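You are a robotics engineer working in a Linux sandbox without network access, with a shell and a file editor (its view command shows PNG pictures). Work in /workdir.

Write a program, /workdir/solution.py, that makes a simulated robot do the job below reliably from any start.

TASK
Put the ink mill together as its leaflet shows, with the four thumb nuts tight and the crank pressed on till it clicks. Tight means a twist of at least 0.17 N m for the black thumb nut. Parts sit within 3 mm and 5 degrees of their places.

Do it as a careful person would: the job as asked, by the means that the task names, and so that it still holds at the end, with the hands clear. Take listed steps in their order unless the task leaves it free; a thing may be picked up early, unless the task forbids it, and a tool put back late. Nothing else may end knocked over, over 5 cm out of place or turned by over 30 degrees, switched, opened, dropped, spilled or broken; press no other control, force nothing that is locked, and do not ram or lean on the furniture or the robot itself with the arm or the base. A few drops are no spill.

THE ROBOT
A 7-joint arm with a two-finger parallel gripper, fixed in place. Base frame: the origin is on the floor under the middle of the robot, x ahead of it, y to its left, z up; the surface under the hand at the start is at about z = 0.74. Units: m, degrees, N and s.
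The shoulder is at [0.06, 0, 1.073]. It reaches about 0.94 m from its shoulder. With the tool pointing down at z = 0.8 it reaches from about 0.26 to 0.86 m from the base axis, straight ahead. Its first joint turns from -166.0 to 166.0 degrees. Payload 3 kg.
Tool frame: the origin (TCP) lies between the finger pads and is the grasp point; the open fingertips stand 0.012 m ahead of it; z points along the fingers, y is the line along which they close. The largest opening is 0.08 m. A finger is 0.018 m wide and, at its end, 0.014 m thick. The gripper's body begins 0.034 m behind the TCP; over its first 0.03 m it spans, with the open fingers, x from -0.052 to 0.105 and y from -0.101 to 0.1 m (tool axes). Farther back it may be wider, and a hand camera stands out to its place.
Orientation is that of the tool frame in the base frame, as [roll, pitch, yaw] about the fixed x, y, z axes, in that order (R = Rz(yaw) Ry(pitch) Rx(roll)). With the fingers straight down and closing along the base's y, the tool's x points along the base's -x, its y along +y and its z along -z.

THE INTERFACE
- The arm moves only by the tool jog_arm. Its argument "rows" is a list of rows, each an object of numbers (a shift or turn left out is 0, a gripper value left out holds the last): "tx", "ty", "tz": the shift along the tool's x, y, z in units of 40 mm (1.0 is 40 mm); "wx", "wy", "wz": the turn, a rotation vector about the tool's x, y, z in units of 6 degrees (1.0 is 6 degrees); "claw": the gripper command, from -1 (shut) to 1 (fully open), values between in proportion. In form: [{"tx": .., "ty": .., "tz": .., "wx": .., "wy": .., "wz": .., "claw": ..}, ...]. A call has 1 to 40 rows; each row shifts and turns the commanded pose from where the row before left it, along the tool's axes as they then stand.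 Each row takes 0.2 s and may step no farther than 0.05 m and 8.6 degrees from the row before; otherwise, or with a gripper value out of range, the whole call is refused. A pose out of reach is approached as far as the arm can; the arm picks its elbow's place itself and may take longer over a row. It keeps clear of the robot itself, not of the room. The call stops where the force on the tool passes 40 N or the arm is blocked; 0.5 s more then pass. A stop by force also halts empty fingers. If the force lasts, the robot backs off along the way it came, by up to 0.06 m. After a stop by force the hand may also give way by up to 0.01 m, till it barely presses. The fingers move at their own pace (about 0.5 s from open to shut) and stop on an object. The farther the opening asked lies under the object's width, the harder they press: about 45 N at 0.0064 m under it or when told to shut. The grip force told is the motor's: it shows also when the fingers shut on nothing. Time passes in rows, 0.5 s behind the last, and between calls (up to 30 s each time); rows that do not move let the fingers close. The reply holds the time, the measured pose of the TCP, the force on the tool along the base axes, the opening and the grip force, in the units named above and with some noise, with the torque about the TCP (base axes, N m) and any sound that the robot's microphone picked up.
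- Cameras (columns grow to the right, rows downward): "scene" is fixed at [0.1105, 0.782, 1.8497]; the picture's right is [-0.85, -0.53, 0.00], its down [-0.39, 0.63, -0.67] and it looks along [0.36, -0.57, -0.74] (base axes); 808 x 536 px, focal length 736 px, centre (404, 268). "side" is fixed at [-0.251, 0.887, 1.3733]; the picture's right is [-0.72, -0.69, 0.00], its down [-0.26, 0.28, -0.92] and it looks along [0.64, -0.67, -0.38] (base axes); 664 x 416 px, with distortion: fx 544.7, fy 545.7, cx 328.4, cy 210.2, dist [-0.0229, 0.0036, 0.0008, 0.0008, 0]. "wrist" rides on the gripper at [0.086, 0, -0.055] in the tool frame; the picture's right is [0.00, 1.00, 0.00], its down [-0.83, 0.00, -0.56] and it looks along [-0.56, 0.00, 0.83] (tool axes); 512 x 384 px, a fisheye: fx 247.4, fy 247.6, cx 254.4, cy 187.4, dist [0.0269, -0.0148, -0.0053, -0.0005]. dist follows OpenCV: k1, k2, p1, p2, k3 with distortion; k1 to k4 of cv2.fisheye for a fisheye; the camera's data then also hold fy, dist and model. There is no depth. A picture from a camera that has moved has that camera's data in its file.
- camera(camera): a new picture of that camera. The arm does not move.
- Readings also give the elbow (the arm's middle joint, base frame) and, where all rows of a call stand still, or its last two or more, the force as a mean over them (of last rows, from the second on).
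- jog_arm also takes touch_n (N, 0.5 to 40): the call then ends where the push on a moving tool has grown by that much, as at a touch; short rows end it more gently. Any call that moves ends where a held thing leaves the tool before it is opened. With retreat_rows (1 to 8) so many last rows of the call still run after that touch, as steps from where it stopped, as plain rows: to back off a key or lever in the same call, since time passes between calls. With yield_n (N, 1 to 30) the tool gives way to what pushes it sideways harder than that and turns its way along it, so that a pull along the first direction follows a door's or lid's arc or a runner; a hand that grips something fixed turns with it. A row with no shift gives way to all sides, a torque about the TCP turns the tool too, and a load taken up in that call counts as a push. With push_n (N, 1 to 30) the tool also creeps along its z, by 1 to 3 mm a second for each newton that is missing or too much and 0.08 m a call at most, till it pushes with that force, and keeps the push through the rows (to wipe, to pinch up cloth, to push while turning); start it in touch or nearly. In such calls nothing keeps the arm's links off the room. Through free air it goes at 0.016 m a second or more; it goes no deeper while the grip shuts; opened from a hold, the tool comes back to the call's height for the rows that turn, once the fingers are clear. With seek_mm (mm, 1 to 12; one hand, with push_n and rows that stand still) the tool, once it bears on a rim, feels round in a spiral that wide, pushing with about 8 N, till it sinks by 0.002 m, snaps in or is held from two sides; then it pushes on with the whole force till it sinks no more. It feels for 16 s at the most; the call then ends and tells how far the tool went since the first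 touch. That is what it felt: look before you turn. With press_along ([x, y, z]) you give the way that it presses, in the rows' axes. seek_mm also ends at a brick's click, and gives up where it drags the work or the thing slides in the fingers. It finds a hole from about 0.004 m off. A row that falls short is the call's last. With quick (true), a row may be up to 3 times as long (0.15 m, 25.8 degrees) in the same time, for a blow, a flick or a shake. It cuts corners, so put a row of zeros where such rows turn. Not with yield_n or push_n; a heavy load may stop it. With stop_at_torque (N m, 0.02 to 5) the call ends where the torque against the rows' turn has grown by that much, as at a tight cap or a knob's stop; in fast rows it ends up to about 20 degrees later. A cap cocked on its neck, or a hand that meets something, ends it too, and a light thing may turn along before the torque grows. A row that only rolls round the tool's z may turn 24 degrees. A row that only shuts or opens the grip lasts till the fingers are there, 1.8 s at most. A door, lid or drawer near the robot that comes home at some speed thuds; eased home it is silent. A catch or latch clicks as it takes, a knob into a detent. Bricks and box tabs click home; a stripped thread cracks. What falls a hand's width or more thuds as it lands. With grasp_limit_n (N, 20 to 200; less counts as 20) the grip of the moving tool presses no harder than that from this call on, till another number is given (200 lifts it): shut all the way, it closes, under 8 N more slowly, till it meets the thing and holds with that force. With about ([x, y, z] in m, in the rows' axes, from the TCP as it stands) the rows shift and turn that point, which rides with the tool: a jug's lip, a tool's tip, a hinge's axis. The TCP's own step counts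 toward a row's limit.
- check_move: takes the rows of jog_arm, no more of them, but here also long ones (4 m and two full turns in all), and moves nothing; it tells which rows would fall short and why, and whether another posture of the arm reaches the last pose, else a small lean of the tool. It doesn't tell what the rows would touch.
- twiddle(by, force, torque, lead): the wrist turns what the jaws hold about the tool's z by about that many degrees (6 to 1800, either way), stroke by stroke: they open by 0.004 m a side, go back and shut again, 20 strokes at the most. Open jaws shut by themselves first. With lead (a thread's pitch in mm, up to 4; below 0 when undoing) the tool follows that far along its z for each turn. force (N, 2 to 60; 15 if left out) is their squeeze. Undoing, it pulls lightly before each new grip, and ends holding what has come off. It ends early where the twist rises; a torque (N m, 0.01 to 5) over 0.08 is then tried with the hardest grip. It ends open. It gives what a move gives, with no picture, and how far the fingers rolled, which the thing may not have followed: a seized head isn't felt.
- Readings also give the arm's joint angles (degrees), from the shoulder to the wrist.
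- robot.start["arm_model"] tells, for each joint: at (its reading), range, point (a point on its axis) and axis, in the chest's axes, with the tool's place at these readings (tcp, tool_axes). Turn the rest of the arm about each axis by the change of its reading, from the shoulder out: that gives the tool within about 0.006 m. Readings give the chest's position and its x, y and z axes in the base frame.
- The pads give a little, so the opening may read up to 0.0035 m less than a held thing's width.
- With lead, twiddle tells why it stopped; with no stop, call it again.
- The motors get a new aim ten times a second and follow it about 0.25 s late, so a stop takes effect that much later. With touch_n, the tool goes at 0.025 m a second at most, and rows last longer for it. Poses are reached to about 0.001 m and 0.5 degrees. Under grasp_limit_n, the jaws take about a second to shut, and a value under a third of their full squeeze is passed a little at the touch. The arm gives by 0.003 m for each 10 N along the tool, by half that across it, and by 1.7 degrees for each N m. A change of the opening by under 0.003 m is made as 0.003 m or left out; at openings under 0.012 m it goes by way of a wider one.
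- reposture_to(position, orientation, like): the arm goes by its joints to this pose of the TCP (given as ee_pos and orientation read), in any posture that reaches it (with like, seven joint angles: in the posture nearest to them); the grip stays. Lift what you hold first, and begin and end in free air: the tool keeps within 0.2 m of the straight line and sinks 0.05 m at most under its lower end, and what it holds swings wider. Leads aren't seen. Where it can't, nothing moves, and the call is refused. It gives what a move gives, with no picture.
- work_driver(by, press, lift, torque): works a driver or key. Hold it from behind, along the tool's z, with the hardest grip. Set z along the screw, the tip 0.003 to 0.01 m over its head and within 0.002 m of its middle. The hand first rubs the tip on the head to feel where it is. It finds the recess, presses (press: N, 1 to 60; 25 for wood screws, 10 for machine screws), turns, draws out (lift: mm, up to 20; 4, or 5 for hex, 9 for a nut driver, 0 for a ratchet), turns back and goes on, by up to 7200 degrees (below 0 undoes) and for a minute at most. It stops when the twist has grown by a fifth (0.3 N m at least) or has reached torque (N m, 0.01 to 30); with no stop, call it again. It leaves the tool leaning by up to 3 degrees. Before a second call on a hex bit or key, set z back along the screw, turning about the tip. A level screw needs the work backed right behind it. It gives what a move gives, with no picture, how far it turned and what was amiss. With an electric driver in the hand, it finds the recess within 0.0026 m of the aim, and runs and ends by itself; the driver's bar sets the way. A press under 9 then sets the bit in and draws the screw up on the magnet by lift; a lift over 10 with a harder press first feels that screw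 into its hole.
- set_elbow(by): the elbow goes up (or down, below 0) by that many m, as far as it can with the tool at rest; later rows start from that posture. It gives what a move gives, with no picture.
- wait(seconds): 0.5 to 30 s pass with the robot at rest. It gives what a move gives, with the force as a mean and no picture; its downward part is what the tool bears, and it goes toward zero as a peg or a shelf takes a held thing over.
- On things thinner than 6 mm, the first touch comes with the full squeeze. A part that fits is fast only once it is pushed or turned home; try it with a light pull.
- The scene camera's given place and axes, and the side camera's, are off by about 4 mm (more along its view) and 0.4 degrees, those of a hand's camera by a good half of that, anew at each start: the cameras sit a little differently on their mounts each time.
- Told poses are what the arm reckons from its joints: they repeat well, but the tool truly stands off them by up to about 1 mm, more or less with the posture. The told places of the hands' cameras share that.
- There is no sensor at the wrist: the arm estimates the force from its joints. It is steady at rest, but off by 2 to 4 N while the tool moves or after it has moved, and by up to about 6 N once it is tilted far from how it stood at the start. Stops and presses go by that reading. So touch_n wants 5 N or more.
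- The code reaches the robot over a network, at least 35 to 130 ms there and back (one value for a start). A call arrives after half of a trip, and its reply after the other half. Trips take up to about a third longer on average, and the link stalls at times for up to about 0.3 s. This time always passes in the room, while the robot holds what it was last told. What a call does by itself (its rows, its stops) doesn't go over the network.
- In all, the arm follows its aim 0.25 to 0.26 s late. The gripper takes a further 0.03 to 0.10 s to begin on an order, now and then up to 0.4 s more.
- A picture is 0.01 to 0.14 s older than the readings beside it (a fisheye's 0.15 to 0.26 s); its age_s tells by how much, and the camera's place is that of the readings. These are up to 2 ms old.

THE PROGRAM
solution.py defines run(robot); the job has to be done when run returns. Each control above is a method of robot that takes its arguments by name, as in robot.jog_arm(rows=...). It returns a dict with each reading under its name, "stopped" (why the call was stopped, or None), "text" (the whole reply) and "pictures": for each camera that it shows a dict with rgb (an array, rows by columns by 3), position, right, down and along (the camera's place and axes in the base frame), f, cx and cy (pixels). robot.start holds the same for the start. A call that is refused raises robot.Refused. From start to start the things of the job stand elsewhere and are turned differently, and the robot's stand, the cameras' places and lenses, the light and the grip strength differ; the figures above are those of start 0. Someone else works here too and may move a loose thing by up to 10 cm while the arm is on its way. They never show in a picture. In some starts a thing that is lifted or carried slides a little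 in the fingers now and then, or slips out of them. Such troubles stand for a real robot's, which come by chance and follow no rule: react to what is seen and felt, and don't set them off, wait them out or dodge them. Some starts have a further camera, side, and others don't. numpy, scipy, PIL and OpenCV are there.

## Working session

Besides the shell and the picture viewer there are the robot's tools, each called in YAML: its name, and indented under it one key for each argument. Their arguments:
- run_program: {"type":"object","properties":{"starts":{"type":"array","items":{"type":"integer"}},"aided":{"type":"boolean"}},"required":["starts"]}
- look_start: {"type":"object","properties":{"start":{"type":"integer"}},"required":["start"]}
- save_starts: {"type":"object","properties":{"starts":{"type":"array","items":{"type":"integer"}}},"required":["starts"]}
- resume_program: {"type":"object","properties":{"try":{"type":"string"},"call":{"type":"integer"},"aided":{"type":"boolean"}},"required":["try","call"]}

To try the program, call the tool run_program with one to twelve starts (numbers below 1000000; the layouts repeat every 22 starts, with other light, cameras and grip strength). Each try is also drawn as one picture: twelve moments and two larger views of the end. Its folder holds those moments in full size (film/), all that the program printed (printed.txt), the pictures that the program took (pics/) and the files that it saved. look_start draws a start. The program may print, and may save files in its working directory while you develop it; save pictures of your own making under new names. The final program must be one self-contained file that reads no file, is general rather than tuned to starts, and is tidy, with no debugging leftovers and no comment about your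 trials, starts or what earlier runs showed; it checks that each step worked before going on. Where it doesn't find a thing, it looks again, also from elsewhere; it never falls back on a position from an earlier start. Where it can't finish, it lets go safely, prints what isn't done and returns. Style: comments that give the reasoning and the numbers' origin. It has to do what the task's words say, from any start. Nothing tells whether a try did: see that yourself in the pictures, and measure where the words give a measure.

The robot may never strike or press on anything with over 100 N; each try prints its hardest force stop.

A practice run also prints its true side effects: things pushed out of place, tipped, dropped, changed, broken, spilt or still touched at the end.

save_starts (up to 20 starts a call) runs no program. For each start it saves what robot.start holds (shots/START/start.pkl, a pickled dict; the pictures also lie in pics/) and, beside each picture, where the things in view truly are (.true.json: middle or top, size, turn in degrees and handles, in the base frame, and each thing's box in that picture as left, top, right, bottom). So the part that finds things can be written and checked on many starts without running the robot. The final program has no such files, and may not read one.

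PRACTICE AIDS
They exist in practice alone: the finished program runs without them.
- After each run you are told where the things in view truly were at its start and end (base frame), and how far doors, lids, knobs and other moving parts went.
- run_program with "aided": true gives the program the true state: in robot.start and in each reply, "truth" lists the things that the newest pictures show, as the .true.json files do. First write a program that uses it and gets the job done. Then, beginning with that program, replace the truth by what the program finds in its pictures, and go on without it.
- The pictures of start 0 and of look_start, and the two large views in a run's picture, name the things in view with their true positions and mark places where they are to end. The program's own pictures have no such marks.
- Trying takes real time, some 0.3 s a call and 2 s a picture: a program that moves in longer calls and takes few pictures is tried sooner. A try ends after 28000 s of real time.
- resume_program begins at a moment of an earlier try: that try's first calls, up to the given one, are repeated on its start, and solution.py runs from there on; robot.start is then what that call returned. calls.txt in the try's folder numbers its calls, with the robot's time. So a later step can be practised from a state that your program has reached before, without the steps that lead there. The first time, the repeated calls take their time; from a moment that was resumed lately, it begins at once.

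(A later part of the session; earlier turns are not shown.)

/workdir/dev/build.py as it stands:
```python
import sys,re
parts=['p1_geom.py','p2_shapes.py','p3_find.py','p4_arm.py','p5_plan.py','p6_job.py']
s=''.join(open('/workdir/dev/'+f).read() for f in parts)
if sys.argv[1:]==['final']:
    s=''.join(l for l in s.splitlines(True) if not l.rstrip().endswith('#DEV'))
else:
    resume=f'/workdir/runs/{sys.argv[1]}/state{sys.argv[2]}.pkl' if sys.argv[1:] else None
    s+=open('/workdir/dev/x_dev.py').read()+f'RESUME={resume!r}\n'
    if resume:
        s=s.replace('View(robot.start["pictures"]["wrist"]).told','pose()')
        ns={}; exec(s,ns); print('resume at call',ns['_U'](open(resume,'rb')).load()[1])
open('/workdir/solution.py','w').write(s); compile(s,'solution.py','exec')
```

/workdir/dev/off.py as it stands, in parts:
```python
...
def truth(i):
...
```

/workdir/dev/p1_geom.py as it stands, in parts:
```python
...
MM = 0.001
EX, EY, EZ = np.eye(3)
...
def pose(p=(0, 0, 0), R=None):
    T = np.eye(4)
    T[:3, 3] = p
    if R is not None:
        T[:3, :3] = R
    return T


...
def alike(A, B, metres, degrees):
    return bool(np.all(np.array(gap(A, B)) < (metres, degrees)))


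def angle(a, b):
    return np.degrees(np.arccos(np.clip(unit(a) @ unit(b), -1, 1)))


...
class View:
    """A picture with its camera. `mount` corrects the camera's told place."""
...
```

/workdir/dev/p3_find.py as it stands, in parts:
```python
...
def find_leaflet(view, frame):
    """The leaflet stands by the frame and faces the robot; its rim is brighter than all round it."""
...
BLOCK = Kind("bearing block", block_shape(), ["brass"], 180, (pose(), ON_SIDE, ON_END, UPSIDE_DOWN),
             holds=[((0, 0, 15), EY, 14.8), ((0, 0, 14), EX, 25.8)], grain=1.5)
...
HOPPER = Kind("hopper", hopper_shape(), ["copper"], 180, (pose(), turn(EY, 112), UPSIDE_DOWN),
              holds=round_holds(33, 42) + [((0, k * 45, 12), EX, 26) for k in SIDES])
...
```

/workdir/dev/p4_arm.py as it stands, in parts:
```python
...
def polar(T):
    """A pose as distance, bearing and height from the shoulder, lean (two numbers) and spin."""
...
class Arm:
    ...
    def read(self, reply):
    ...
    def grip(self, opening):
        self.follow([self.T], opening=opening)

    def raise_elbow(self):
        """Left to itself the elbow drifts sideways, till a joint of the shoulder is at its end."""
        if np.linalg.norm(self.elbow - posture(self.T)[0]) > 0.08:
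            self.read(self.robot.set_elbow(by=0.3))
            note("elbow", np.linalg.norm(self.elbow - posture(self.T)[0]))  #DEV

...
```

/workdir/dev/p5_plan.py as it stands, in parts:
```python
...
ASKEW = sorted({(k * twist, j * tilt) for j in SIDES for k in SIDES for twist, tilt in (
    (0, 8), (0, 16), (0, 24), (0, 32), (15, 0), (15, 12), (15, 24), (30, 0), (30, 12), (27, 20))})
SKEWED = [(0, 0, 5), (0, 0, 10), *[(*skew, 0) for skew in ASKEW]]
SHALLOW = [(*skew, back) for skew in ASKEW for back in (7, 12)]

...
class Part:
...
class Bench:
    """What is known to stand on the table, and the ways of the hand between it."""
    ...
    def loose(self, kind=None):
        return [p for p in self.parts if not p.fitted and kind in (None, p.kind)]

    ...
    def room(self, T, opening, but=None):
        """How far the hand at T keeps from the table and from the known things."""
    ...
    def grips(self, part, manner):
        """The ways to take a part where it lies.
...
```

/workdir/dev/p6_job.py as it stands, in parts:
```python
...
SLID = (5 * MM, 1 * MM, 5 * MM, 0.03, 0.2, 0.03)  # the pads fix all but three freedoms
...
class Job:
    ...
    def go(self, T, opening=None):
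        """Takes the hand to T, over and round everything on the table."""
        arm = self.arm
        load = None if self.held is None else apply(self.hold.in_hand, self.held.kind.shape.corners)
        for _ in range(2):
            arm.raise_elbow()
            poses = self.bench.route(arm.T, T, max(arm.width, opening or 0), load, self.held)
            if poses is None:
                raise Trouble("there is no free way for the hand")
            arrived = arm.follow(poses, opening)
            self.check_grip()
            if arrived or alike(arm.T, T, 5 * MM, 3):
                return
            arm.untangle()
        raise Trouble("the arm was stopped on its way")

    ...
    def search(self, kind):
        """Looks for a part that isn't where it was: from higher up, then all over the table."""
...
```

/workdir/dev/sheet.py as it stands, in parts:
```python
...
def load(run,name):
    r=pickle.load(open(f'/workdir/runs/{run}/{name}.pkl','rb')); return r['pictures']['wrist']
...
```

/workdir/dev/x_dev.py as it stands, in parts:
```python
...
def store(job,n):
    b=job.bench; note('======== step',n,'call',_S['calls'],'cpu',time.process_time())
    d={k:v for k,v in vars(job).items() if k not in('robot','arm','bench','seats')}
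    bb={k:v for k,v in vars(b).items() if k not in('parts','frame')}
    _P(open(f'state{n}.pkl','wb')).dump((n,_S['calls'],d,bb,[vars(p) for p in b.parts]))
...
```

```bash
cd /workdir/dev; cat > t.py <<'E'
from off import *
frames=pickle.load(open('frames.pkl','rb'))
i=int(sys.argv[1])
st=pickle.load(open(f'../shots/{i}/start.pkl','rb')); v=View(st['pictures']['scene']); F=frames[i]
B=Bench(F,find_leaflet(v,F)); B.parts+=[Part(k,T) for k,T in truth(i)]; B.cells=B.cells[:1]; B.doubted=B.doubted[:1]&False; B.excused=B.doubted
kind={0:HOPPER,7:BLOCK}[i]
p=max(B.loose(kind),key=lambda p:polar(p.T)[0])
B.parts=[q for q in B.parts if q is p or q.fitted or (i==7 and q.kind is not BLOCK)]
res=[]
for m in itertools.product(range(-36,37,6),range(-32,33,4),(7,10,12,14)):
    for g in B.grips(p,[m]): res.append((round(g.cost,1),m,g.width,g.opening,round(angle(g.grip[:3,2],-EZ)),round(B.room(g.grip,g.opening,p)/MM,1)))
for r in sorted(res)[:12]: print(r)
print(len(res))
E
timeout 550 python t.py 7 > o7 & timeout 550 python t.py 0 >o0; wait; cat o7 o0
```

```text
(np.float64(6.3), (24, -24, 7), 0.0258, np.float64(0.048), 26, np.float64(4.4))
(np.float64(6.6), (24, 24, 7), 0.0258, np.float64(0.048), 26, np.float64(2.6))
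(np.float64(6.8), (30, -20, 7), 0.0258, np.float64(0.048), 20, np.float64(3.7))
(np.float64(6.9), (24, -24, 10), 0.0258, np.float64(0.047), 26, np.float64(4.4))
(np.float64(6.9), (30, -24, 7), 0.0258, np.float64(0.048), 26, np.float64(3.4))
(np.float64(6.9), (30, 20, 7), 0.0258, np.float64(0.048), 20, np.float64(2.7))
(np.float64(7.2), (24, 24, 10), 0.0258, np.float64(0.047), 26, np.float64(2.6))
(np.float64(7.3), (24, -24, 12), 0.0258, np.float64(0.047), 26, np.float64(4.4))
(np.float64(7.4), (24, -28, 7), 0.0258, np.float64(0.042), 30, np.float64(2.8))
(np.float64(7.4), (30, -20, 10), 0.0258, np.float64(0.047), 20, np.float64(3.7))
(np.float64(7.5), (30, -24, 10), 0.0258, np.float64(0.047), 26, np.float64(3.2))
(np.float64(7.5), (30, 20, 10), 0.0258, np.float64(0.047), 20, np.float64(2.7))
35
(np.float64(4.5), (0, 0, 7), 0.042, 0.056, 60, np.float64(3.4))
(np.float64(4.8), (0, 4, 7), 0.042, np.float64(0.056), 50, np.float64(1.8))
(np.float64(5.1), (0, 0, 10), 0.042, 0.056, 60, np.float64(3.6))
(np.float64(5.3), (0, 0, 10), 0.042, 0.056, 50, np.float64(3.6))
(np.float64(5.3), (0, 4, 7), 0.042, np.float64(0.05), 60, np.float64(2.7))
(np.float64(5.4), (0, 4, 10), 0.042, np.float64(0.056), 50, np.float64(1.8))
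(np.float64(5.5), (0, 0, 12), 0.042, 0.056, 60, np.float64(3.6))
(np.float64(5.5), (0, 4, 10), 0.042, np.float64(0.056), 60, np.float64(3.1))
(np.float64(5.6), (0, 0, 14), 0.042, 0.056, 50, np.float64(3.6))
(np.float64(5.6), (0, 8, 7), 0.042, np.float64(0.05), 60, np.float64(3.6))
(np.float64(5.7), (0, -4, 14), 0.042, np.float64(0.056), 40, np.float64(3.4))
(np.float64(5.7), (0, 0, 12), 0.042, 0.056, 50, np.float64(3.6))
96
```

```bash
cd /workdir/dev; python - <<'E'
def sub(f,a,b,n=1):
    s=open(f).read(); assert s.count(a)>=1,(f,a); open(f,'w').write(s.replace(a,b) if n==0 else s.replace(a,b,n))
f='p5_plan.py'
sub(f,"(30, 0), (30, 12), (27, 20))})","(30, 0), (30, 12))})")
sub(f,"SKEWED = [(0, 0, 5), (0, 0, 10), *[(*skew, 0) for skew in ASKEW]]","SKEWED = [(0, 0, 7), (0, 0, 11), *[(*skew, 0) for skew in ASKEW]]")
sub(f,"SHALLOW = [(*skew, back) for skew in ASKEW for back in (7, 12)]","SHALLOW = [(twist, tilt, 7) for twist in range(-30, 31, 6) for tilt in range(-28, 29, 4)]")
E
python t12.py 7; python build.py; cat > rep.py <<'E'
import sys,glob,re
for d in sorted(glob.glob(f'/workdir/runs/{sys.argv[1]}*'),key=lambda d:int(d.split('start')[1])):
    n='-'; o=[]; last=''; call=0; st=''
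    for l in open(d+'/log.txt'):
        l=l.strip()
        if l[0].isdigit():
            call=l.split()[0]; last=l
            x=l.split('] ',4)[-1] if 'q=[' not in l else l.split('q=[')[1].split(']',1)[1]
            x=re.sub(r'mean force: \[.*?\]|the tool went since the first touch: \[.*?\]|; the commanded pose.*','',x).strip(' /')
            if 'camera' in l or not x or 'changed by as much as was asked' in x and 'sound' not in x or 'torque grew' in x and 'sound' not in x or x.startswith('stopped in row 5: it sank') and 'sound' not in x: continue
            o.append(f'{n}/{call}: {x[:150]}')
        elif '====' in l: n=l.split()[3]
        elif re.search('TROUBLE|MISS|gone|SLID|PROUD|not tight|clicks',l) or l.startswith('# found') and n!='-' and float(re.search(r' ([\d.]+) \[',l)[1])>0.33: o.append(f'{n}/{call} {l[2:130]}')
        elif l.startswith('# take') and (float(l.split('skew')[1].split()[0])>1 or float(l.split()[2])>4) : o.append(f'{n}/{call} {l[2:130]}')
        elif l.startswith('# seated') and float(l.split()[2])<0.6 : o.append(f'{n}/{call} {l[2:130]}')
        elif l.startswith('# calibrated'): st+=' cal'+l.split()[-1]
        elif l.startswith('# tight'): st+=' nut%.0f'%float(l.split()[2])
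    t=re.search(r't=([\d.]+)',last)
    print('==',d.split('/')[-1],'step',n,'calls',call,'t',t and t[1],st,open(d+'/printed.txt').read()[-300:].strip())
    if len(sys.argv)<3:
        for x in o[:22]: print('  ',x)
        if len(o)>22: print('   ...',len(o))
E
```

```text
7 33 bea0.83(13,2.9,SKEW7) bea0.85>(26,6.8,SKEW30)(0,0.5)
```

run_program:
  starts: [0,7,9,13,8,11,12,16]

```text
start 0: the program crashed; ended at 87 s after 41 calls; force stops 0; side effects: none; picture: runs/012_start0/film.png
truly, at the start (base frame, m): blue catch dish middle [0.429, -0.026, 0.748], turned 94.0 degrees; brass bearing block middle [0.57, 0.304, 0.751], turned 136.0 degrees; brass bearing block middle [0.548, 0.218, 0.751], turned -97.0 degrees; brass bearing block middle [0.805, 0.072, 0.751], turned -39.0 degrees; brass bearing block middle [0.804, -0.085, 0.751], turned -58.0 degrees; brass bearing block middle [0.712, 0.382, 0.751], turned 174.0 degrees; brass bearing block middle [0.503, 0.331, 0.751], turned -12.0 degrees; white roller middle [0.679, -0.223, 0.764], turned 180.0 degrees; white roller middle [0.803, -0.225, 0.764], turned 180.0 degrees; grey drive roller middle [0.739, -0.232, 0.764], turned -1.0 degrees; cap bar middle [0.432, 0.198, 0.751], turned 50.0 degrees; cap bar middle [0.763, 0.221, 0.751], turned -35.0 degrees; copper hopper middle [0.905, 0.253, 0.758], turned 4.0 degrees; red gear guard middle [0.706, -0.366, 0.777], turned -92.0 degrees; black thumb nut middle [0.612, 0.143, 0.748], turned -144.0 degrees; black thumb nut middle [0.803, 0.342, 0.748], turned -76.0 degrees
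truly, at the end (base frame, m): blue catch dish middle [0.629, -0.02, 0.76], turned 90.0 degrees; brass bearing block middle [0.57, 0.304, 0.751], turned 136.0 degrees; brass bearing block middle [0.548, 0.218, 0.751], turned -97.0 degrees; brass bearing block middle [0.805, 0.072, 0.751], turned -39.0 degrees; brass bearing block middle [0.804, -0.085, 0.751], turned -58.0 degrees; brass bearing block middle [0.712, 0.382, 0.751], turned 174.0 degrees; brass bearing block middle [0.503, 0.331, 0.751], turned -12.0 degrees; white roller middle [0.679, -0.223, 0.764], turned 180.0 degrees; white roller middle [0.803, -0.225, 0.764], turned 180.0 degrees; grey drive roller middle [0.739, -0.232, 0.764], turned -1.0 degrees; cap bar middle [0.432, 0.198, 0.751], turned 50.0 degrees; cap bar middle [0.763, 0.221, 0.751], turned -35.0 degrees; copper hopper middle [0.905, 0.253, 0.758], turned 4.0 degrees; red gear guard middle [0.706, -0.366, 0.777], turned -92.0 degrees; black thumb nut middle [0.612, 0.143, 0.748], turned -144.0 degrees; black thumb nut middle [0.803, 0.342, 0.748], turned -76.0 degrees
Traceback (most recent call last):
  File "solution.py", line 1752, in run
    store(job, n)  #DEV
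    ~~~~~^^^^^^^^
  File "solution.py", line 1806, in store
    _P(open(f'state{n}.pkl','wb')).dump((n,_S['calls'],d,bb,[vars(p) for p in b.parts]))
    ~~~~~~~~~~~~~~~~~~~~~~~~~~~~~~~~~~~^^^^^^^^^^^^^^^^^^^^^^^^^^^^^^^^^^^^^^^^^^^^^^^^^
_pickle.PicklingError: Can't pickle <class '<run_path>.Plan'>: import of module '<run_path>' failed

start 7: the program crashed; ended at 96 s after 38 calls; force stops 0; side effects: none; picture: runs/012_start7/film.png
truly, at the start (base frame, m): blue catch dish middle [0.822, -0.019, 0.748], turned -61.0 degrees; brass bearing block middle [0.825, 0.375, 0.751], turned 106.0 degrees; brass bearing block middle [0.515, 0.468, 0.751], turned -44.0 degrees; brass bearing block middle [0.355, 0.491, 0.751], turned -106.0 degrees; brass bearing block middle [0.342, 0.596, 0.751], turned 48.0 degrees; brass bearing block middle [0.754, 0.455, 0.751], turned -43.0 degrees; brass bearing block middle [0.344, 0.422, 0.751], turned 138.0 degrees; white roller middle [0.773, 0.174, 0.764], turned -135.0 degrees; white roller middle [0.861, 0.261, 0.764], turned -135.0 degrees; grey drive roller middle [0.821, 0.21, 0.764], turned 44.0 degrees; cap bar middle [0.48, 0.409, 0.751], turned -155.0 degrees; cap bar middle [0.652, 0.515, 0.751], turned -100.0 degrees; copper hopper middle [0.518, 0.613, 0.758], turned -44.0 degrees; red gear guard middle [0.927, 0.096, 0.777], turned -70.0 degrees; black thumb nut middle [0.193, 0.525, 0.748], turned -3.0 degrees; black thumb nut middle [0.48, 0.551, 0.748], turned 144.0 degrees
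truly, at the end (base frame, m): blue catch dish middle [0.637, 0.326, 0.76], turned -45.0 degrees; brass bearing block middle [0.825, 0.375, 0.751], turned 106.0 degrees; brass bearing block middle [0.515, 0.468, 0.751], turned -44.0 degrees; brass bearing block middle [0.355, 0.491, 0.751], turned -106.0 degrees; brass bearing block middle [0.342, 0.596, 0.751], turned 48.0 degrees; brass bearing block middle [0.754, 0.455, 0.751], turned -43.0 degrees; brass bearing block middle [0.344, 0.422, 0.751], turned 138.0 degrees; white roller middle [0.773, 0.174, 0.764], turned -135.0 degrees; white roller middle [0.861, 0.261, 0.764], turned -135.0 degrees; grey drive roller middle [0.821, 0.21, 0.764], turned 44.0 degrees; cap bar middle [0.48, 0.409, 0.751], turned -155.0 degrees; cap bar middle [0.652, 0.515, 0.751], turned -100.0 degrees; copper hopper middle [0.518, 0.613, 0.758], turned -44.0 degrees; red gear guard middle [0.927, 0.096, 0.777], turned -70.0 degrees; black thumb nut middle [0.193, 0.525, 0.748], turned -3.0 degrees; black thumb nut middle [0.48, 0.551, 0.748], turned 144.0 degrees
Traceback (most recent call last):
  File "solution.py", line 1752, in run
    store(job, n)  #DEV
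    ~~~~~^^^^^^^^
  File "solution.py", line 1806, in store
    _P(open(f'state{n}.pkl','wb')).dump((n,_S['calls'],d,bb,[vars(p) for p in b.parts]))
    ~~~~~~~~~~~~~~~~~~~~~~~~~~~~~~~~~~~^^^^^^^^^^^^^^^^^^^^^^^^^^^^^^^^^^^^^^^^^^^^^^^^^
_pickle.PicklingError: Can't pickle <class '<run_path>.Plan'>: import of module '<run_path>' failed

start 9: the program crashed; ended at 94 s after 40 calls; force stops 0; side effects: none; picture: runs/012_start9/film.png
truly, at the start (base frame, m): blue catch dish middle [0.476, -0.098, 0.748], turned -36.0 degrees; brass bearing block middle [0.544, 0.024, 0.751], turned -90.0 degrees; brass bearing block middle [0.591, 0.287, 0.751], turned 28.0 degrees; brass bearing block middle [0.707, 0.133, 0.751], turned -165.0 degrees; brass bearing block middle [0.515, 0.222, 0.751], turned -120.0 degrees; brass bearing block middle [0.721, 0.377, 0.751], turned 72.0 degrees; brass bearing block middle [0.796, 0.195, 0.751], turned 167.0 degrees; white roller middle [0.602, -0.227, 0.764], turned 168.0 degrees; white roller middle [0.723, -0.254, 0.764], turned 168.0 degrees; grey drive roller middle [0.658, -0.248, 0.764], turned -13.0 degrees; cap bar middle [0.343, 0.085, 0.751], turned -61.0 degrees; cap bar middle [0.639, 0.209, 0.751], turned -10.0 degrees; copper hopper middle [0.84, 0.307, 0.758], turned 102.0 degrees; red gear guard middle [0.744, -0.389, 0.777], turned -64.0 degrees; black thumb nut middle [0.519, 0.065, 0.748], turned 160.0 degrees; black thumb nut middle [0.495, 0.266, 0.748], turned -79.0 degrees
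truly, at the end (base frame, m): blue catch dish middle [0.629, -0.019, 0.76], turned 90.0 degrees; brass bearing block middle [0.544, 0.024, 0.751], turned -90.0 degrees; brass bearing block middle [0.591, 0.287, 0.751], turned 28.0 degrees; brass bearing block middle [0.707, 0.133, 0.751], turned -165.0 degrees; brass bearing block middle [0.515, 0.222, 0.751], turned -120.0 degrees; brass bearing block middle [0.721, 0.377, 0.751], turned 72.0 degrees; brass bearing block middle [0.796, 0.195, 0.751], turned 167.0 degrees; white roller middle [0.602, -0.227, 0.764], turned 168.0 degrees; white roller middle [0.723, -0.254, 0.764], turned 168.0 degrees; grey drive roller middle [0.658, -0.248, 0.764], turned -13.0 degrees; cap bar middle [0.343, 0.085, 0.751], turned -61.0 degrees; cap bar middle [0.639, 0.209, 0.751], turned -10.0 degrees; copper hopper middle [0.84, 0.307, 0.758], turned 102.0 degrees; red gear guard middle [0.744, -0.389, 0.777], turned -64.0 degrees; black thumb nut middle [0.519, 0.065, 0.748], turned 160.0 degrees; black thumb nut middle [0.495, 0.266, 0.748], turned -79.0 degrees
Traceback (most recent call last):
  File "solution.py", line 1752, in run
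    store(job, n)  #DEV
    ~~~~~^^^^^^^^
  File "solution.py", line 1806, in store
    _P(open(f'state{n}.pkl','wb')).dump((n,_S['calls'],d,bb,[vars(p) for p in b.parts]))
    ~~~~~~~~~~~~~~~~~~~~~~~~~~~~~~~~~~~^^^^^^^^^^^^^^^^^^^^^^^^^^^^^^^^^^^^^^^^^^^^^^^^^
_pickle.PicklingError: Can't pickle <class '<run_path>.Plan'>: import of module '<run_path>' failed

start 13: the program crashed; ended at 83 s after 37 calls; force stops 0; side effects: none; picture: runs/012_start13/film.png
truly, at the start (base frame, m): blue catch dish middle [0.546, -0.34, 0.748], turned 140.0 degrees; brass bearing block middle [0.506, -0.231, 0.751], turned -7.0 degrees; brass bearing block middle [0.705, 0.161, 0.751], turned 39.0 degrees; brass bearing block middle [0.589, 0.021, 0.751], turned -141.0 degrees; brass bearing block middle [0.575, 0.255, 0.751], turned -35.0 degrees; brass bearing block middle [0.416, 0.233, 0.751], turned -173.0 degrees; brass bearing block middle [0.793, -0.173, 0.751], turned 116.0 degrees; white roller middle [0.668, -0.333, 0.764], turned -167.0 degrees; white roller middle [0.789, -0.305, 0.764], turned -167.0 degrees; grey drive roller middle [0.727, -0.327, 0.764], turned 12.0 degrees; cap bar middle [0.661, 0.065, 0.751], turned -179.0 degrees; cap bar middle [0.457, 0.084, 0.751], turned -99.0 degrees; copper hopper middle [0.783, 0.094, 0.758], turned -86.0 degrees; red gear guard middle [0.797, -0.485, 0.777], turned -123.0 degrees; black thumb nut middle [0.799, -0.074, 0.748], turned -94.0 degrees; black thumb nut middle [0.473, -0.021, 0.748], turned 142.0 degrees
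truly, at the end (base frame, m): blue catch dish middle [0.63, -0.121, 0.76], turned -90.0 degrees; brass bearing block middle [0.506, -0.231, 0.751], turned -7.0 degrees; brass bearing block middle [0.705, 0.161, 0.751], turned 39.0 degrees; brass bearing block middle [0.589, 0.021, 0.751], turned -141.0 degrees; brass bearing block middle [0.575, 0.255, 0.751], turned -35.0 degrees; brass bearing block middle [0.416, 0.233, 0.751], turned -173.0 degrees; brass bearing block middle [0.793, -0.173, 0.751], turned 116.0 degrees; white roller middle [0.668, -0.333, 0.764], turned -167.0 degrees; white roller middle [0.789, -0.305, 0.764], turned -167.0 degrees; grey drive roller middle [0.727, -0.327, 0.764], turned 12.0 degrees; cap bar middle [0.661, 0.065, 0.751], turned -179.0 degrees; cap bar middle [0.457, 0.084, 0.751], turned -99.0 degrees; copper hopper middle [0.783, 0.094, 0.758], turned -86.0 degrees; red gear guard middle [0.797, -0.485, 0.777], turned -123.0 degrees; black thumb nut middle [0.799, -0.074, 0.748], turned -94.0 degrees; black thumb nut middle [0.473, -0.021, 0.748], turned 142.0 degrees
Traceback (most recent call last):
  File "solution.py", line 1752, in run
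    store(job, n)  #DEV
    ~~~~~^^^^^^^^
  File "solution.py", line 1806, in store
    _P(open(f'state{n}.pkl','wb')).dump((n,_S['calls'],d,bb,[vars(p) for p in b.parts]))
    ~~~~~~~~~~~~~~~~~~~~~~~~~~~~~~~~~~~^^^^^^^^^^^^^^^^^^^^^^^^^^^^^^^^^^^^^^^^^^^^^^^^^
_pickle.PicklingError: Can't pickle <class '<run_path>.Plan'>: import of module '<run_path>' failed

start 8: the program crashed; ended at 77 s after 34 calls; force stops 0; side effects: none; picture: runs/012_start8/film.png
truly, at the start (base frame, m): blue catch dish middle [0.461, -0.481, 0.748], turned 0.0 degrees; brass bearing block middle [0.533, -0.285, 0.751], turned -18.0 degrees; brass bearing block middle [0.671, 0.161, 0.751], turned 152.0 degrees; brass bearing block middle [0.483, -0.006, 0.751], turned 1.0 degrees; brass bearing block middle [0.798, -0.202, 0.751], turned 71.0 degrees; brass bearing block middle [0.69, 0.057, 0.751], turned 139.0 degrees; brass bearing block middle [0.43, 0.004, 0.751], turned -156.0 degrees; white roller middle [0.645, -0.446, 0.764], turned -150.0 degrees; white roller middle [0.752, -0.384, 0.764], turned -150.0 degrees; grey drive roller middle [0.7, -0.423, 0.764], turned 29.0 degrees; cap bar middle [0.563, -0.139, 0.751], turned -19.0 degrees; cap bar middle [0.727, -0.005, 0.751], turned 0.0 degrees; copper hopper middle [0.774, -0.039, 0.758], turned -90.0 degrees; red gear guard middle [0.705, -0.59, 0.777], turned -108.0 degrees; black thumb nut middle [0.409, -0.281, 0.748], turned -97.0 degrees; black thumb nut middle [0.573, 0.022, 0.748], turned -111.0 degrees
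truly, at the end (base frame, m): blue catch dish middle [0.63, -0.219, 0.76], turned -90.0 degrees; brass bearing block middle [0.533, -0.285, 0.751], turned -18.0 degrees; brass bearing block middle [0.671, 0.161, 0.751], turned 152.0 degrees; brass bearing block middle [0.483, -0.006, 0.751], turned 1.0 degrees; brass bearing block middle [0.798, -0.202, 0.751], turned 71.0 degrees; brass bearing block middle [0.69, 0.057, 0.751], turned 139.0 degrees; brass bearing block middle [0.43, 0.004, 0.751], turned -156.0 degrees; white roller middle [0.645, -0.446, 0.764], turned -150.0 degrees; white roller middle [0.752, -0.384, 0.764], turned -150.0 degrees; grey drive roller middle [0.7, -0.423, 0.764], turned 29.0 degrees; cap bar middle [0.563, -0.139, 0.751], turned -19.0 degrees; cap bar middle [0.727, -0.005, 0.751], turned 0.0 degrees; copper hopper middle [0.774, -0.039, 0.758], turned -90.0 degrees; red gear guard middle [0.705, -0.59, 0.777], turned -108.0 degrees; black thumb nut middle [0.409, -0.281, 0.748], turned -97.0 degrees; black thumb nut middle [0.573, 0.022, 0.748], turned -111.0 degrees
Traceback (most recent call last):
  File "solution.py", line 1752, in run
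    store(job, n)  #DEV
    ~~~~~^^^^^^^^
  File "solution.py", line 1806, in store
    _P(open(f'state{n}.pkl','wb')).dump((n,_S['calls'],d,bb,[vars(p) for p in b.parts]))
    ~~~~~~~~~~~~~~~~~~~~~~~~~~~~~~~~~~~^^^^^^^^^^^^^^^^^^^^^^^^^^^^^^^^^^^^^^^^^^^^^^^^^
_pickle.PicklingError: Can't pickle <class '<run_path>.Plan'>: import of module '<run_path>' failed

start 11: the program crashed; ended at 92 s after 39 calls; force stops 0; side effects: none; picture: runs/012_start11/film.png
truly, at the start (base frame, m): blue catch dish middle [0.48, -0.565, 0.748], turned -145.0 degrees; brass bearing block middle [0.578, -0.318, 0.751], turned 104.0 degrees; brass bearing block middle [0.586, 0.021, 0.751], turned 94.0 degrees; brass bearing block middle [0.639, 0.148, 0.751], turned 69.0 degrees; brass bearing block middle [0.709, 0.164, 0.751], turned 130.0 degrees; brass bearing block middle [0.804, -0.228, 0.751], turned 132.0 degrees; brass bearing block middle [0.482, -0.014, 0.751], turned 178.0 degrees; white roller middle [0.641, -0.432, 0.764], turned -178.0 degrees; white roller middle [0.765, -0.429, 0.764], turned -178.0 degrees; grey drive roller middle [0.7, -0.438, 0.764], turned 1.0 degrees; cap bar middle [0.409, 0.124, 0.751], turned 55.0 degrees; cap bar middle [0.835, 0.11, 0.751], turned 178.0 degrees; copper hopper middle [0.778, -0.089, 0.758], turned -72.0 degrees; red gear guard middle [0.748, -0.564, 0.777], turned -86.0 degrees; black thumb nut middle [0.651, -0.017, 0.748], turned 168.0 degrees; black thumb nut middle [0.704, 0.063, 0.748], turned -70.0 degrees
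truly, at the end (base frame, m): blue catch dish middle [0.629, -0.22, 0.76], turned 90.0 degrees; brass bearing block middle [0.578, -0.318, 0.751], turned 104.0 degrees; brass bearing block middle [0.586, 0.021, 0.751], turned 94.0 degrees; brass bearing block middle [0.639, 0.148, 0.751], turned 69.0 degrees; brass bearing block middle [0.709, 0.164, 0.751], turned 130.0 degrees; brass bearing block middle [0.804, -0.228, 0.751], turned 132.0 degrees; brass bearing block middle [0.482, -0.014, 0.751], turned 178.0 degrees; white roller middle [0.641, -0.432, 0.764], turned -178.0 degrees; white roller middle [0.765, -0.429, 0.764], turned -178.0 degrees; grey drive roller middle [0.7, -0.438, 0.764], turned 1.0 degrees; cap bar middle [0.409, 0.124, 0.751], turned 55.0 degrees; cap bar middle [0.835, 0.11, 0.751], turned 178.0 degrees; copper hopper middle [0.778, -0.089, 0.758], turned -72.0 degrees; red gear guard middle [0.748, -0.564, 0.777], turned -86.0 degrees; black thumb nut middle [0.651, -0.017, 0.748], turned 168.0 degrees; black thumb nut middle [0.704, 0.063, 0.748], turned -70.0 degrees
Traceback (most recent call last):
  File "solution.py", line 1752, in run
    store(job, n)  #DEV
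    ~~~~~^^^^^^^^
  File "solution.py", line 1806, in store
    _P(open(f'state{n}.pkl','wb')).dump((n,_S['calls'],d,bb,[vars(p) for p in b.parts]))
    ~~~~~~~~~~~~~~~~~~~~~~~~~~~~~~~~~~~^^^^^^^^^^^^^^^^^^^^^^^^^^^^^^^^^^^^^^^^^^^^^^^^^
_pickle.PicklingError: Can't pickle <class '<run_path>.Plan'>: import of module '<run_path>' failed

start 12: the program crashed; ended at 114 s after 54 calls; force stops 0; side effects: none; picture: runs/012_start12/film.png
truly, at the start (base frame, m): blue catch dish middle [0.851, -0.298, 0.748], turned -120.0 degrees; brass bearing block middle [0.638, -0.022, 0.751], turned -80.0 degrees; brass bearing block middle [0.428, 0.364, 0.751], turned 128.0 degrees; brass bearing block middle [0.466, 0.235, 0.751], turned -59.0 degrees; brass bearing block middle [0.829, -0.085, 0.751], turned -147.0 degrees; brass bearing block middle [0.586, 0.319, 0.751], turned -85.0 degrees; brass bearing block middle [0.651, 0.217, 0.751], turned 10.0 degrees; white roller middle [0.634, -0.128, 0.764], turned 172.0 degrees; white roller middle [0.756, -0.145, 0.764], turned 172.0 degrees; grey drive roller middle [0.691, -0.144, 0.764], turned -9.0 degrees; cap bar middle [0.494, 0.131, 0.751], turned -94.0 degrees; cap bar middle [0.642, 0.48, 0.751], turned -55.0 degrees; copper hopper middle [0.709, 0.284, 0.758], turned -86.0 degrees; red gear guard middle [0.618, -0.299, 0.777], turned -95.0 degrees; black thumb nut middle [0.408, 0.184, 0.748], turned 89.0 degrees; black thumb nut middle [0.736, 0.399, 0.748], turned 69.0 degrees
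truly, at the end (base frame, m): blue catch dish middle [0.63, 0.079, 0.76], turned -90.0 degrees; brass bearing block middle [0.638, -0.022, 0.751], turned -80.0 degrees; brass bearing block middle [0.428, 0.364, 0.751], turned 128.0 degrees; brass bearing block middle [0.466, 0.235, 0.751], turned -59.0 degrees; brass bearing block middle [0.829, -0.085, 0.751], turned -147.0 degrees; brass bearing block middle [0.586, 0.319, 0.751], turned -85.0 degrees; brass bearing block middle [0.651, 0.217, 0.751], turned 10.0 degrees; white roller middle [0.634, -0.128, 0.764], turned 172.0 degrees; white roller middle [0.756, -0.145, 0.764], turned 172.0 degrees; grey drive roller middle [0.691, -0.144, 0.764], turned -9.0 degrees; cap bar middle [0.494, 0.131, 0.751], turned -94.0 degrees; cap bar middle [0.642, 0.48, 0.751], turned -55.0 degrees; copper hopper middle [0.709, 0.284, 0.758], turned -86.0 degrees; red gear guard middle [0.618, -0.299, 0.777], turned -95.0 degrees; black thumb nut middle [0.408, 0.184, 0.748], turned 89.0 degrees; black thumb nut middle [0.736, 0.399, 0.748], turned 69.0 degrees
Traceback (most recent call last):
  File "solution.py", line 1752, in run
    store(job, n)  #DEV
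    ~~~~~^^^^^^^^
  File "solution.py", line 1806, in store
    _P(open(f'state{n}.pkl','wb')).dump((n,_S['calls'],d,bb,[vars(p) for p in b.parts]))
    ~~~~~~~~~~~~~~~~~~~~~~~~~~~~~~~~~~~^^^^^^^^^^^^^^^^^^^^^^^^^^^^^^^^^^^^^^^^^^^^^^^^^
_pickle.PicklingError: Can't pickle <class '<run_path>.Plan'>: import of module '<run_path>' failed

start 16: the program crashed; ended at 98 s after 45 calls; force stops 0; side effects: none; picture: runs/012_start16/film.png
truly, at the start (base frame, m): blue catch dish middle [0.047, -0.54, 0.748], turned 174.0 degrees; brass bearing block middle [0.404, -0.688, 0.751], turned -93.0 degrees; brass bearing block middle [0.391, -0.399, 0.751], turned -147.0 degrees; brass bearing block middle [0.701, -0.231, 0.751], turned 134.0 degrees; brass bearing block middle [0.38, -0.247, 0.751], turned -18.0 degrees; brass bearing block middle [0.586, -0.299, 0.751], turned 175.0 degrees; brass bearing block middle [0.556, -0.338, 0.751], turned 72.0 degrees; white roller middle [0.208, -0.665, 0.764], turned 141.0 degrees; white roller middle [0.303, -0.744, 0.764], turned 141.0 degrees; grey drive roller middle [0.248, -0.709, 0.764], turned -40.0 degrees; cap bar middle [0.272, -0.401, 0.751], turned -3.0 degrees; cap bar middle [0.565, -0.396, 0.751], turned -50.0 degrees; copper hopper middle [0.705, -0.463, 0.758], turned -101.0 degrees; red gear guard middle [0.147, -0.838, 0.777], turned -138.0 degrees; black thumb nut middle [0.436, -0.214, 0.748], turned 22.0 degrees; black thumb nut middle [0.483, -0.128, 0.748], turned 139.0 degrees
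truly, at the end (base frame, m): blue catch dish middle [0.362, -0.531, 0.76], turned 45.0 degrees; brass bearing block middle [0.404, -0.688, 0.751], turned -93.0 degrees; brass bearing block middle [0.391, -0.399, 0.751], turned -147.0 degrees; brass bearing block middle [0.701, -0.231, 0.751], turned 134.0 degrees; brass bearing block middle [0.38, -0.247, 0.751], turned -18.0 degrees; brass bearing block middle [0.586, -0.299, 0.751], turned 175.0 degrees; brass bearing block middle [0.556, -0.338, 0.751], turned 72.0 degrees; white roller middle [0.208, -0.665, 0.764], turned 141.0 degrees; white roller middle [0.303, -0.744, 0.764], turned 141.0 degrees; grey drive roller middle [0.248, -0.709, 0.764], turned -40.0 degrees; cap bar middle [0.272, -0.401, 0.751], turned -3.0 degrees; cap bar middle [0.565, -0.396, 0.751], turned -50.0 degrees; copper hopper middle [0.705, -0.463, 0.758], turned -101.0 degrees; red gear guard middle [0.147, -0.838, 0.777], turned -138.0 degrees; black thumb nut middle [0.436, -0.214, 0.748], turned 22.0 degrees; black thumb nut middle [0.483, -0.128, 0.748], turned 139.0 degrees
Traceback (most recent call last):
  File "solution.py", line 1752, in run
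    store(job, n)  #DEV
    ~~~~~^^^^^^^^
  File "solution.py", line 1806, in store
    _P(open(f'state{n}.pkl','wb')).dump((n,_S['calls'],d,bb,[vars(p) for p in b.parts]))
    ~~~~~~~~~~~~~~~~~~~~~~~~~~~~~~~~~~~^^^^^^^^^^^^^^^^^^^^^^^^^^^^^^^^^^^^^^^^^^^^^^^^^
_pickle.PicklingError: Can't pickle <class '<run_path>.Plan'>: import of module '<run_path>' failed
```

```bash
cd /workdir/dev; sed -i "s/if k not in('robot','arm','bench','seats')/if k not in('robot','arm','bench','seats','hold','held')/" x_dev.py; python rep.py 012 | grep -v "^  *File\|~~~\|_P(\|Pickl" | cut -c1-200 | head -40; grep -h -E "set_elbow|# elbow" ../runs/012_start{9,16,7}/log.txt | sed -e 's/ F=.*e=/ e=/' | cut -c1-220; python -m pyflakes ../solution.py 2>&1 | head -3; python build.py
```

```text
== 012_start0 step 1 calls 41 t None  cal0.565 , line 1806, in store
   -/1: out of reach, approached as far as the arm can: row 1
   -/4: out of reach, approached as far as the arm can: row 1
   0/23: out of reach, approached as far as the arm can: row 1
== 012_start7 step 1 calls 38 t None  cal0.631 , line 1806, in store
== 012_start8 step 1 calls 34 t None  cal0.73 , line 1806, in store
== 012_start9 step 1 calls 40 t None  cal0.749 , line 1806, in store
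   -/1: out of reach, approached as far as the arm can: row 1
   0/28 in hand 0.0533 0.52 [0.5 0.1 -0.6 | -0.1 0.1 0.2] 0.645 [-0.5 -0.3 1.1 | 0.9 -0.8 -0.3] SLID
== 012_start11 step 1 calls 39 t None  cal0.736 , line 1806, in store
   -/1: out of reach, approached as far as the arm can: row 1
   0/29: out of reach, approached as far as the arm can: row 1
== 012_start12 step 1 calls 54 t None  cal0.738 , line 1806, in store
   -/7: out of reach, approached as far as the arm can: row 1
   -/10: out of reach, approached as far as the arm can: row 1
   0/29 in hand 0.0023 0.628 [-0.0 0.2 0.3 | -0.1 -0.5 0.1] 0.753 [1.4 -0.0 -0.8 | 1.7 2.7 2.0] SLID
   0/36: out of reach, approached as far as the arm can: row 1
   0/43 in hand 0.0529 0.49 [0.7 0.4 -0.6 | -0.1 0.1 -0.3] 0.775 [-1.6 -0.1 3.0 | 0.1 -0.6 -0.1] SLID
== 012_start13 step 1 calls 37 t None  cal0.737 , line 1806, in store
== 012_start16 step 1 calls 45 t None  cal0.745 , line 1806, in store
   -/1: out of reach, approached as far as the arm can: row 1
   -/4: out of reach, approached as far as the arm can: row 1
   -/11: out of reach, approached as far as the arm can: row 1
   0/32 in hand 0.053 0.404 [1.7 -0.3 -0.7 | 0.0 -0.0 -0.3] 0.601 [2.5 0.4 1.9 | 0.6 1.6 1.0] SLID
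   0/33: out of reach, approached as far as the arm can: row 1
1 set_elbow ((by 0.3)) t=2.4 p=[0.402, -0.2905, 1.0855] e=0.04 q=[-19, -19, -20, 136, -7, 62, -35] out of reach, approached as far as the arm can: row 1
# elbow 0.0358
1 set_elbow ((by 0.3)) t=3.0 p=[0.3989, -0.2871, 1.0997] e=0.05 q=[-14, -21, -24, 135, -9, 65, -32] out of reach, approached as far as the arm can: row 1
# elbow 0.0496
4 set_elbow ((by 0.3)) t=10.9 p=[0.3885, -0.5555, 0.8905] e=0.02 q=[-50, 30, -11, 105, 7, 46, 85] out of reach, approached as far as the arm can: row 1
# elbow 0.0232
11 set_elbow ((by 0.3)) t=23.3 p=[0.3874, -0.5551, 0.8899] e=0.03 q=[-71, 30, 13, 106, -9, 45, -174] out of reach, approached as far as the arm can: row 1
# elbow 0.0283
33 set_elbow ((by 0.3)) t=78.5 p=[0.3614, -0.5312, 0.7874] e=0.06 q=[-42, 38, -18, 112, 20, 34, 62] out of reach, approached as far as the arm can: row 1
# elbow 0.056
python3.13: No module named pyflakes
```

```bash
cd /workdir/dev; python - <<'E'
def sub(f,a,b,n=1):
    s=open(f).read(); assert s.count(a)>=1,(f,a); open(f,'w').write(s.replace(a,b) if n==0 else s.replace(a,b,n))
f='p6_job.py'
sub(f,"            arm.raise_elbow()\n","            if not alike(arm.T, T, 0.03, 20):\n                arm.raise_elbow()\n")
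sub('rep.py',"if 'camera' in l or","if 'camera' in l or 'set_elbow' in l or")
E
python build.py
```

```text
(no output)
```

run_program:
  starts: [0,7,9,13]

```text
start 0: the program ran to its end; ended at 1255 s after 666 calls; force stops 1, the hardest at 40 N; side effects: none; picture: runs/013_start0/film.png
truly, at the start (base frame, m): blue catch dish middle [0.429, -0.026, 0.748], turned 94.0 degrees; brass bearing block middle [0.57, 0.304, 0.751], turned 136.0 degrees; brass bearing block middle [0.548, 0.218, 0.751], turned -97.0 degrees; brass bearing block middle [0.805, 0.072, 0.751], turned -39.0 degrees; brass bearing block middle [0.804, -0.085, 0.751], turned -58.0 degrees; brass bearing block middle [0.712, 0.382, 0.751], turned 174.0 degrees; brass bearing block middle [0.503, 0.331, 0.751], turned -12.0 degrees; white roller middle [0.679, -0.223, 0.764], turned 180.0 degrees; white roller middle [0.803, -0.225, 0.764], turned 180.0 degrees; grey drive roller middle [0.739, -0.232, 0.764], turned -1.0 degrees; cap bar middle [0.432, 0.198, 0.751], turned 50.0 degrees; cap bar middle [0.763, 0.221, 0.751], turned -35.0 degrees; copper hopper middle [0.905, 0.253, 0.758], turned 4.0 degrees; red gear guard middle [0.706, -0.366, 0.777], turned -92.0 degrees; black thumb nut middle [0.612, 0.143, 0.748], turned -144.0 degrees; black thumb nut middle [0.803, 0.342, 0.748], turned -76.0 degrees
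truly, at the end (base frame, m): blue catch dish middle [0.629, -0.019, 0.76], turned -90.0 degrees; brass bearing block middle [0.704, -0.074, 0.797], turned 90.0 degrees; brass bearing block middle [0.704, 0.035, 0.797], turned -90.0 degrees; brass bearing block middle [0.63, 0.034, 0.797], turned -90.0 degrees; brass bearing block middle [0.667, 0.035, 0.797], turned -90.0 degrees; brass bearing block middle [0.63, -0.074, 0.797], turned 90.0 degrees; brass bearing block middle [0.667, -0.074, 0.797], turned -90.0 degrees; white roller middle [0.705, -0.011, 0.802], turned -180.0 degrees; white roller middle [0.63, -0.012, 0.802], turned -180.0 degrees; grey drive roller middle [0.666, -0.019, 0.802], turned -180.0 degrees; cap bar middle [0.667, 0.035, 0.819], turned 90.0 degrees; cap bar middle [0.667, -0.073, 0.819], turned -90.0 degrees; copper hopper middle [0.685, -0.019, 0.839], turned 90.0 degrees; red gear guard middle [0.667, 0.059, 0.79], turned -90.0 degrees; black thumb nut middle [0.733, 0.034, 0.829], turned -124.0 degrees; black thumb nut middle [0.601, 0.034, 0.829], turned 141.0 degrees

start 7: the program ran to its end; ended at 485 s after 283 calls; force stops 0; side effects: none; picture: runs/013_start7/film.png
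truly, at the start (base frame, m): blue catch dish middle [0.822, -0.019, 0.748], turned -61.0 degrees; brass bearing block middle [0.825, 0.375, 0.751], turned 106.0 degrees; brass bearing block middle [0.515, 0.468, 0.751], turned -44.0 degrees; brass bearing block middle [0.355, 0.491, 0.751], turned -106.0 degrees; brass bearing block middle [0.342, 0.596, 0.751], turned 48.0 degrees; brass bearing block middle [0.754, 0.455, 0.751], turned -43.0 degrees; brass bearing block middle [0.344, 0.422, 0.751], turned 138.0 degrees; white roller middle [0.773, 0.174, 0.764], turned -135.0 degrees; white roller middle [0.861, 0.261, 0.764], turned -135.0 degrees; grey drive roller middle [0.821, 0.21, 0.764], turned 44.0 degrees; cap bar middle [0.48, 0.409, 0.751], turned -155.0 degrees; cap bar middle [0.652, 0.515, 0.751], turned -100.0 degrees; copper hopper middle [0.518, 0.613, 0.758], turned -44.0 degrees; red gear guard middle [0.927, 0.096, 0.777], turned -70.0 degrees; black thumb nut middle [0.193, 0.525, 0.748], turned -3.0 degrees; black thumb nut middle [0.48, 0.551, 0.748], turned 144.0 degrees
truly, at the end (base frame, m): blue catch dish middle [0.636, 0.324, 0.76], turned 135.0 degrees; brass bearing block middle [0.624, 0.39, 0.797], turned 135.0 degrees; brass bearing block middle [0.674, 0.287, 0.797], turned 135.0 degrees; brass bearing block middle [0.701, 0.314, 0.797], turned -45.0 degrees; brass bearing block middle [0.651, 0.416, 0.797], turned -45.0 degrees; brass bearing block middle [0.754, 0.455, 0.751], turned -43.0 degrees; brass bearing block middle [0.727, 0.339, 0.797], turned -46.0 degrees; white roller middle [0.665, 0.132, 0.758], turned -136.0 degrees; white roller middle [0.394, 0.28, 0.758], turned -105.0 degrees; grey drive roller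 middle [0.533, 0.093, 0.758], turned 44.0 degrees; cap bar middle [0.48, 0.409, 0.751], turned -155.0 degrees; cap bar middle [0.652, 0.515, 0.751], turned -100.0 degrees; copper hopper middle [0.518, 0.613, 0.758], turned -44.0 degrees; red gear guard middle [0.352, 0.405, 0.777], turned -70.0 degrees; black thumb nut middle [0.193, 0.525, 0.748], turned -3.0 degrees; black thumb nut middle [0.48, 0.551, 0.748], turned 144.0 degrees
Not done: bearing block it isn't where it was

start 9: the program ran to its end; ended at 1216 s after 711 calls; force stops 0; side effects: none; picture: runs/013_start9/film.png
truly, at the start (base frame, m): blue catch dish middle [0.476, -0.098, 0.748], turned -36.0 degrees; brass bearing block middle [0.544, 0.024, 0.751], turned -90.0 degrees; brass bearing block middle [0.591, 0.287, 0.751], turned 28.0 degrees; brass bearing block middle [0.707, 0.133, 0.751], turned -165.0 degrees; brass bearing block middle [0.515, 0.222, 0.751], turned -120.0 degrees; brass bearing block middle [0.721, 0.377, 0.751], turned 72.0 degrees; brass bearing block middle [0.796, 0.195, 0.751], turned 167.0 degrees; white roller middle [0.602, -0.227, 0.764], turned 168.0 degrees; white roller middle [0.723, -0.254, 0.764], turned 168.0 degrees; grey drive roller middle [0.658, -0.248, 0.764], turned -13.0 degrees; cap bar middle [0.343, 0.085, 0.751], turned -61.0 degrees; cap bar middle [0.639, 0.209, 0.751], turned -10.0 degrees; copper hopper middle [0.84, 0.307, 0.758], turned 102.0 degrees; red gear guard middle [0.744, -0.389, 0.777], turned -64.0 degrees; black thumb nut middle [0.519, 0.065, 0.748], turned 160.0 degrees; black thumb nut middle [0.495, 0.266, 0.748], turned -79.0 degrees
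truly, at the end (base frame, m): blue catch dish middle [0.629, -0.019, 0.76], turned 90.0 degrees; brass bearing block middle [0.667, 0.035, 0.797], turned -90.0 degrees; brass bearing block middle [0.704, -0.074, 0.797], turned 90.0 degrees; brass bearing block middle [0.704, 0.035, 0.797], turned -90.0 degrees; brass bearing block middle [0.667, -0.074, 0.797], turned -90.0 degrees; brass bearing block middle [0.63, -0.074, 0.797], turned 90.0 degrees; brass bearing block middle [0.63, 0.034, 0.797], turned 90.0 degrees; white roller middle [0.63, -0.014, 0.802], turned -180.0 degrees; white roller middle [0.704, -0.011, 0.802], turned -180.0 degrees; grey drive roller middle [0.667, -0.019, 0.802], turned -180.0 degrees; cap bar middle [0.667, 0.035, 0.819], turned 90.0 degrees; cap bar middle [0.668, -0.074, 0.819], turned 90.0 degrees; copper hopper middle [0.686, -0.02, 0.839], turned 90.0 degrees; red gear guard middle [0.667, 0.059, 0.79], turned -90.0 degrees; black thumb nut middle [0.601, -0.074, 0.829], turned 177.0 degrees; black thumb nut middle [0.733, 0.034, 0.829], turned -175.0 degrees

start 13: the program ran to its end; ended at 1311 s after 772 calls; force stops 1, the hardest at 44 N; side effects: none; picture: runs/013_start13/film.png
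truly, at the start (base frame, m): blue catch dish middle [0.546, -0.34, 0.748], turned 140.0 degrees; brass bearing block middle [0.506, -0.231, 0.751], turned -7.0 degrees; brass bearing block middle [0.705, 0.161, 0.751], turned 39.0 degrees; brass bearing block middle [0.589, 0.021, 0.751], turned -141.0 degrees; brass bearing block middle [0.575, 0.255, 0.751], turned -35.0 degrees; brass bearing block middle [0.416, 0.233, 0.751], turned -173.0 degrees; brass bearing block middle [0.793, -0.173, 0.751], turned 116.0 degrees; white roller middle [0.668, -0.333, 0.764], turned -167.0 degrees; white roller middle [0.789, -0.305, 0.764], turned -167.0 degrees; grey drive roller middle [0.727, -0.327, 0.764], turned 12.0 degrees; cap bar middle [0.661, 0.065, 0.751], turned -179.0 degrees; cap bar middle [0.457, 0.084, 0.751], turned -99.0 degrees; copper hopper middle [0.783, 0.094, 0.758], turned -86.0 degrees; red gear guard middle [0.797, -0.485, 0.777], turned -123.0 degrees; black thumb nut middle [0.799, -0.074, 0.748], turned -94.0 degrees; black thumb nut middle [0.473, -0.021, 0.748], turned 142.0 degrees
truly, at the end (base frame, m): blue catch dish middle [0.63, -0.121, 0.76], turned 90.0 degrees; brass bearing block middle [0.63, -0.174, 0.797], turned -90.0 degrees; brass bearing block middle [0.667, -0.174, 0.797], turned -90.0 degrees; brass bearing block middle [0.704, -0.174, 0.797], turned -90.0 degrees; brass bearing block middle [0.63, -0.066, 0.797], turned -90.0 degrees; brass bearing block middle [0.667, -0.066, 0.797], turned 90.0 degrees; brass bearing block middle [0.704, -0.066, 0.797], turned 90.0 degrees; white roller middle [0.704, -0.112, 0.802], turned -180.0 degrees; white roller middle [0.63, -0.113, 0.802], turned 180.0 degrees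; grey drive roller middle [0.667, -0.12, 0.802], turned 0.0 degrees; cap bar middle [0.667, -0.066, 0.819], turned -90.0 degrees; cap bar middle [0.667, -0.174, 0.819], turned 90.0 degrees; copper hopper middle [0.756, 0.101, 0.758], turned -102.0 degrees; red gear guard middle [0.797, -0.485, 0.777], turned -123.0 degrees; black thumb nut middle [0.733, -0.174, 0.829], turned -170.0 degrees; black thumb nut middle [0.601, -0.066, 0.829], turned 115.0 degrees
Not done: hopper none is to be seen
```

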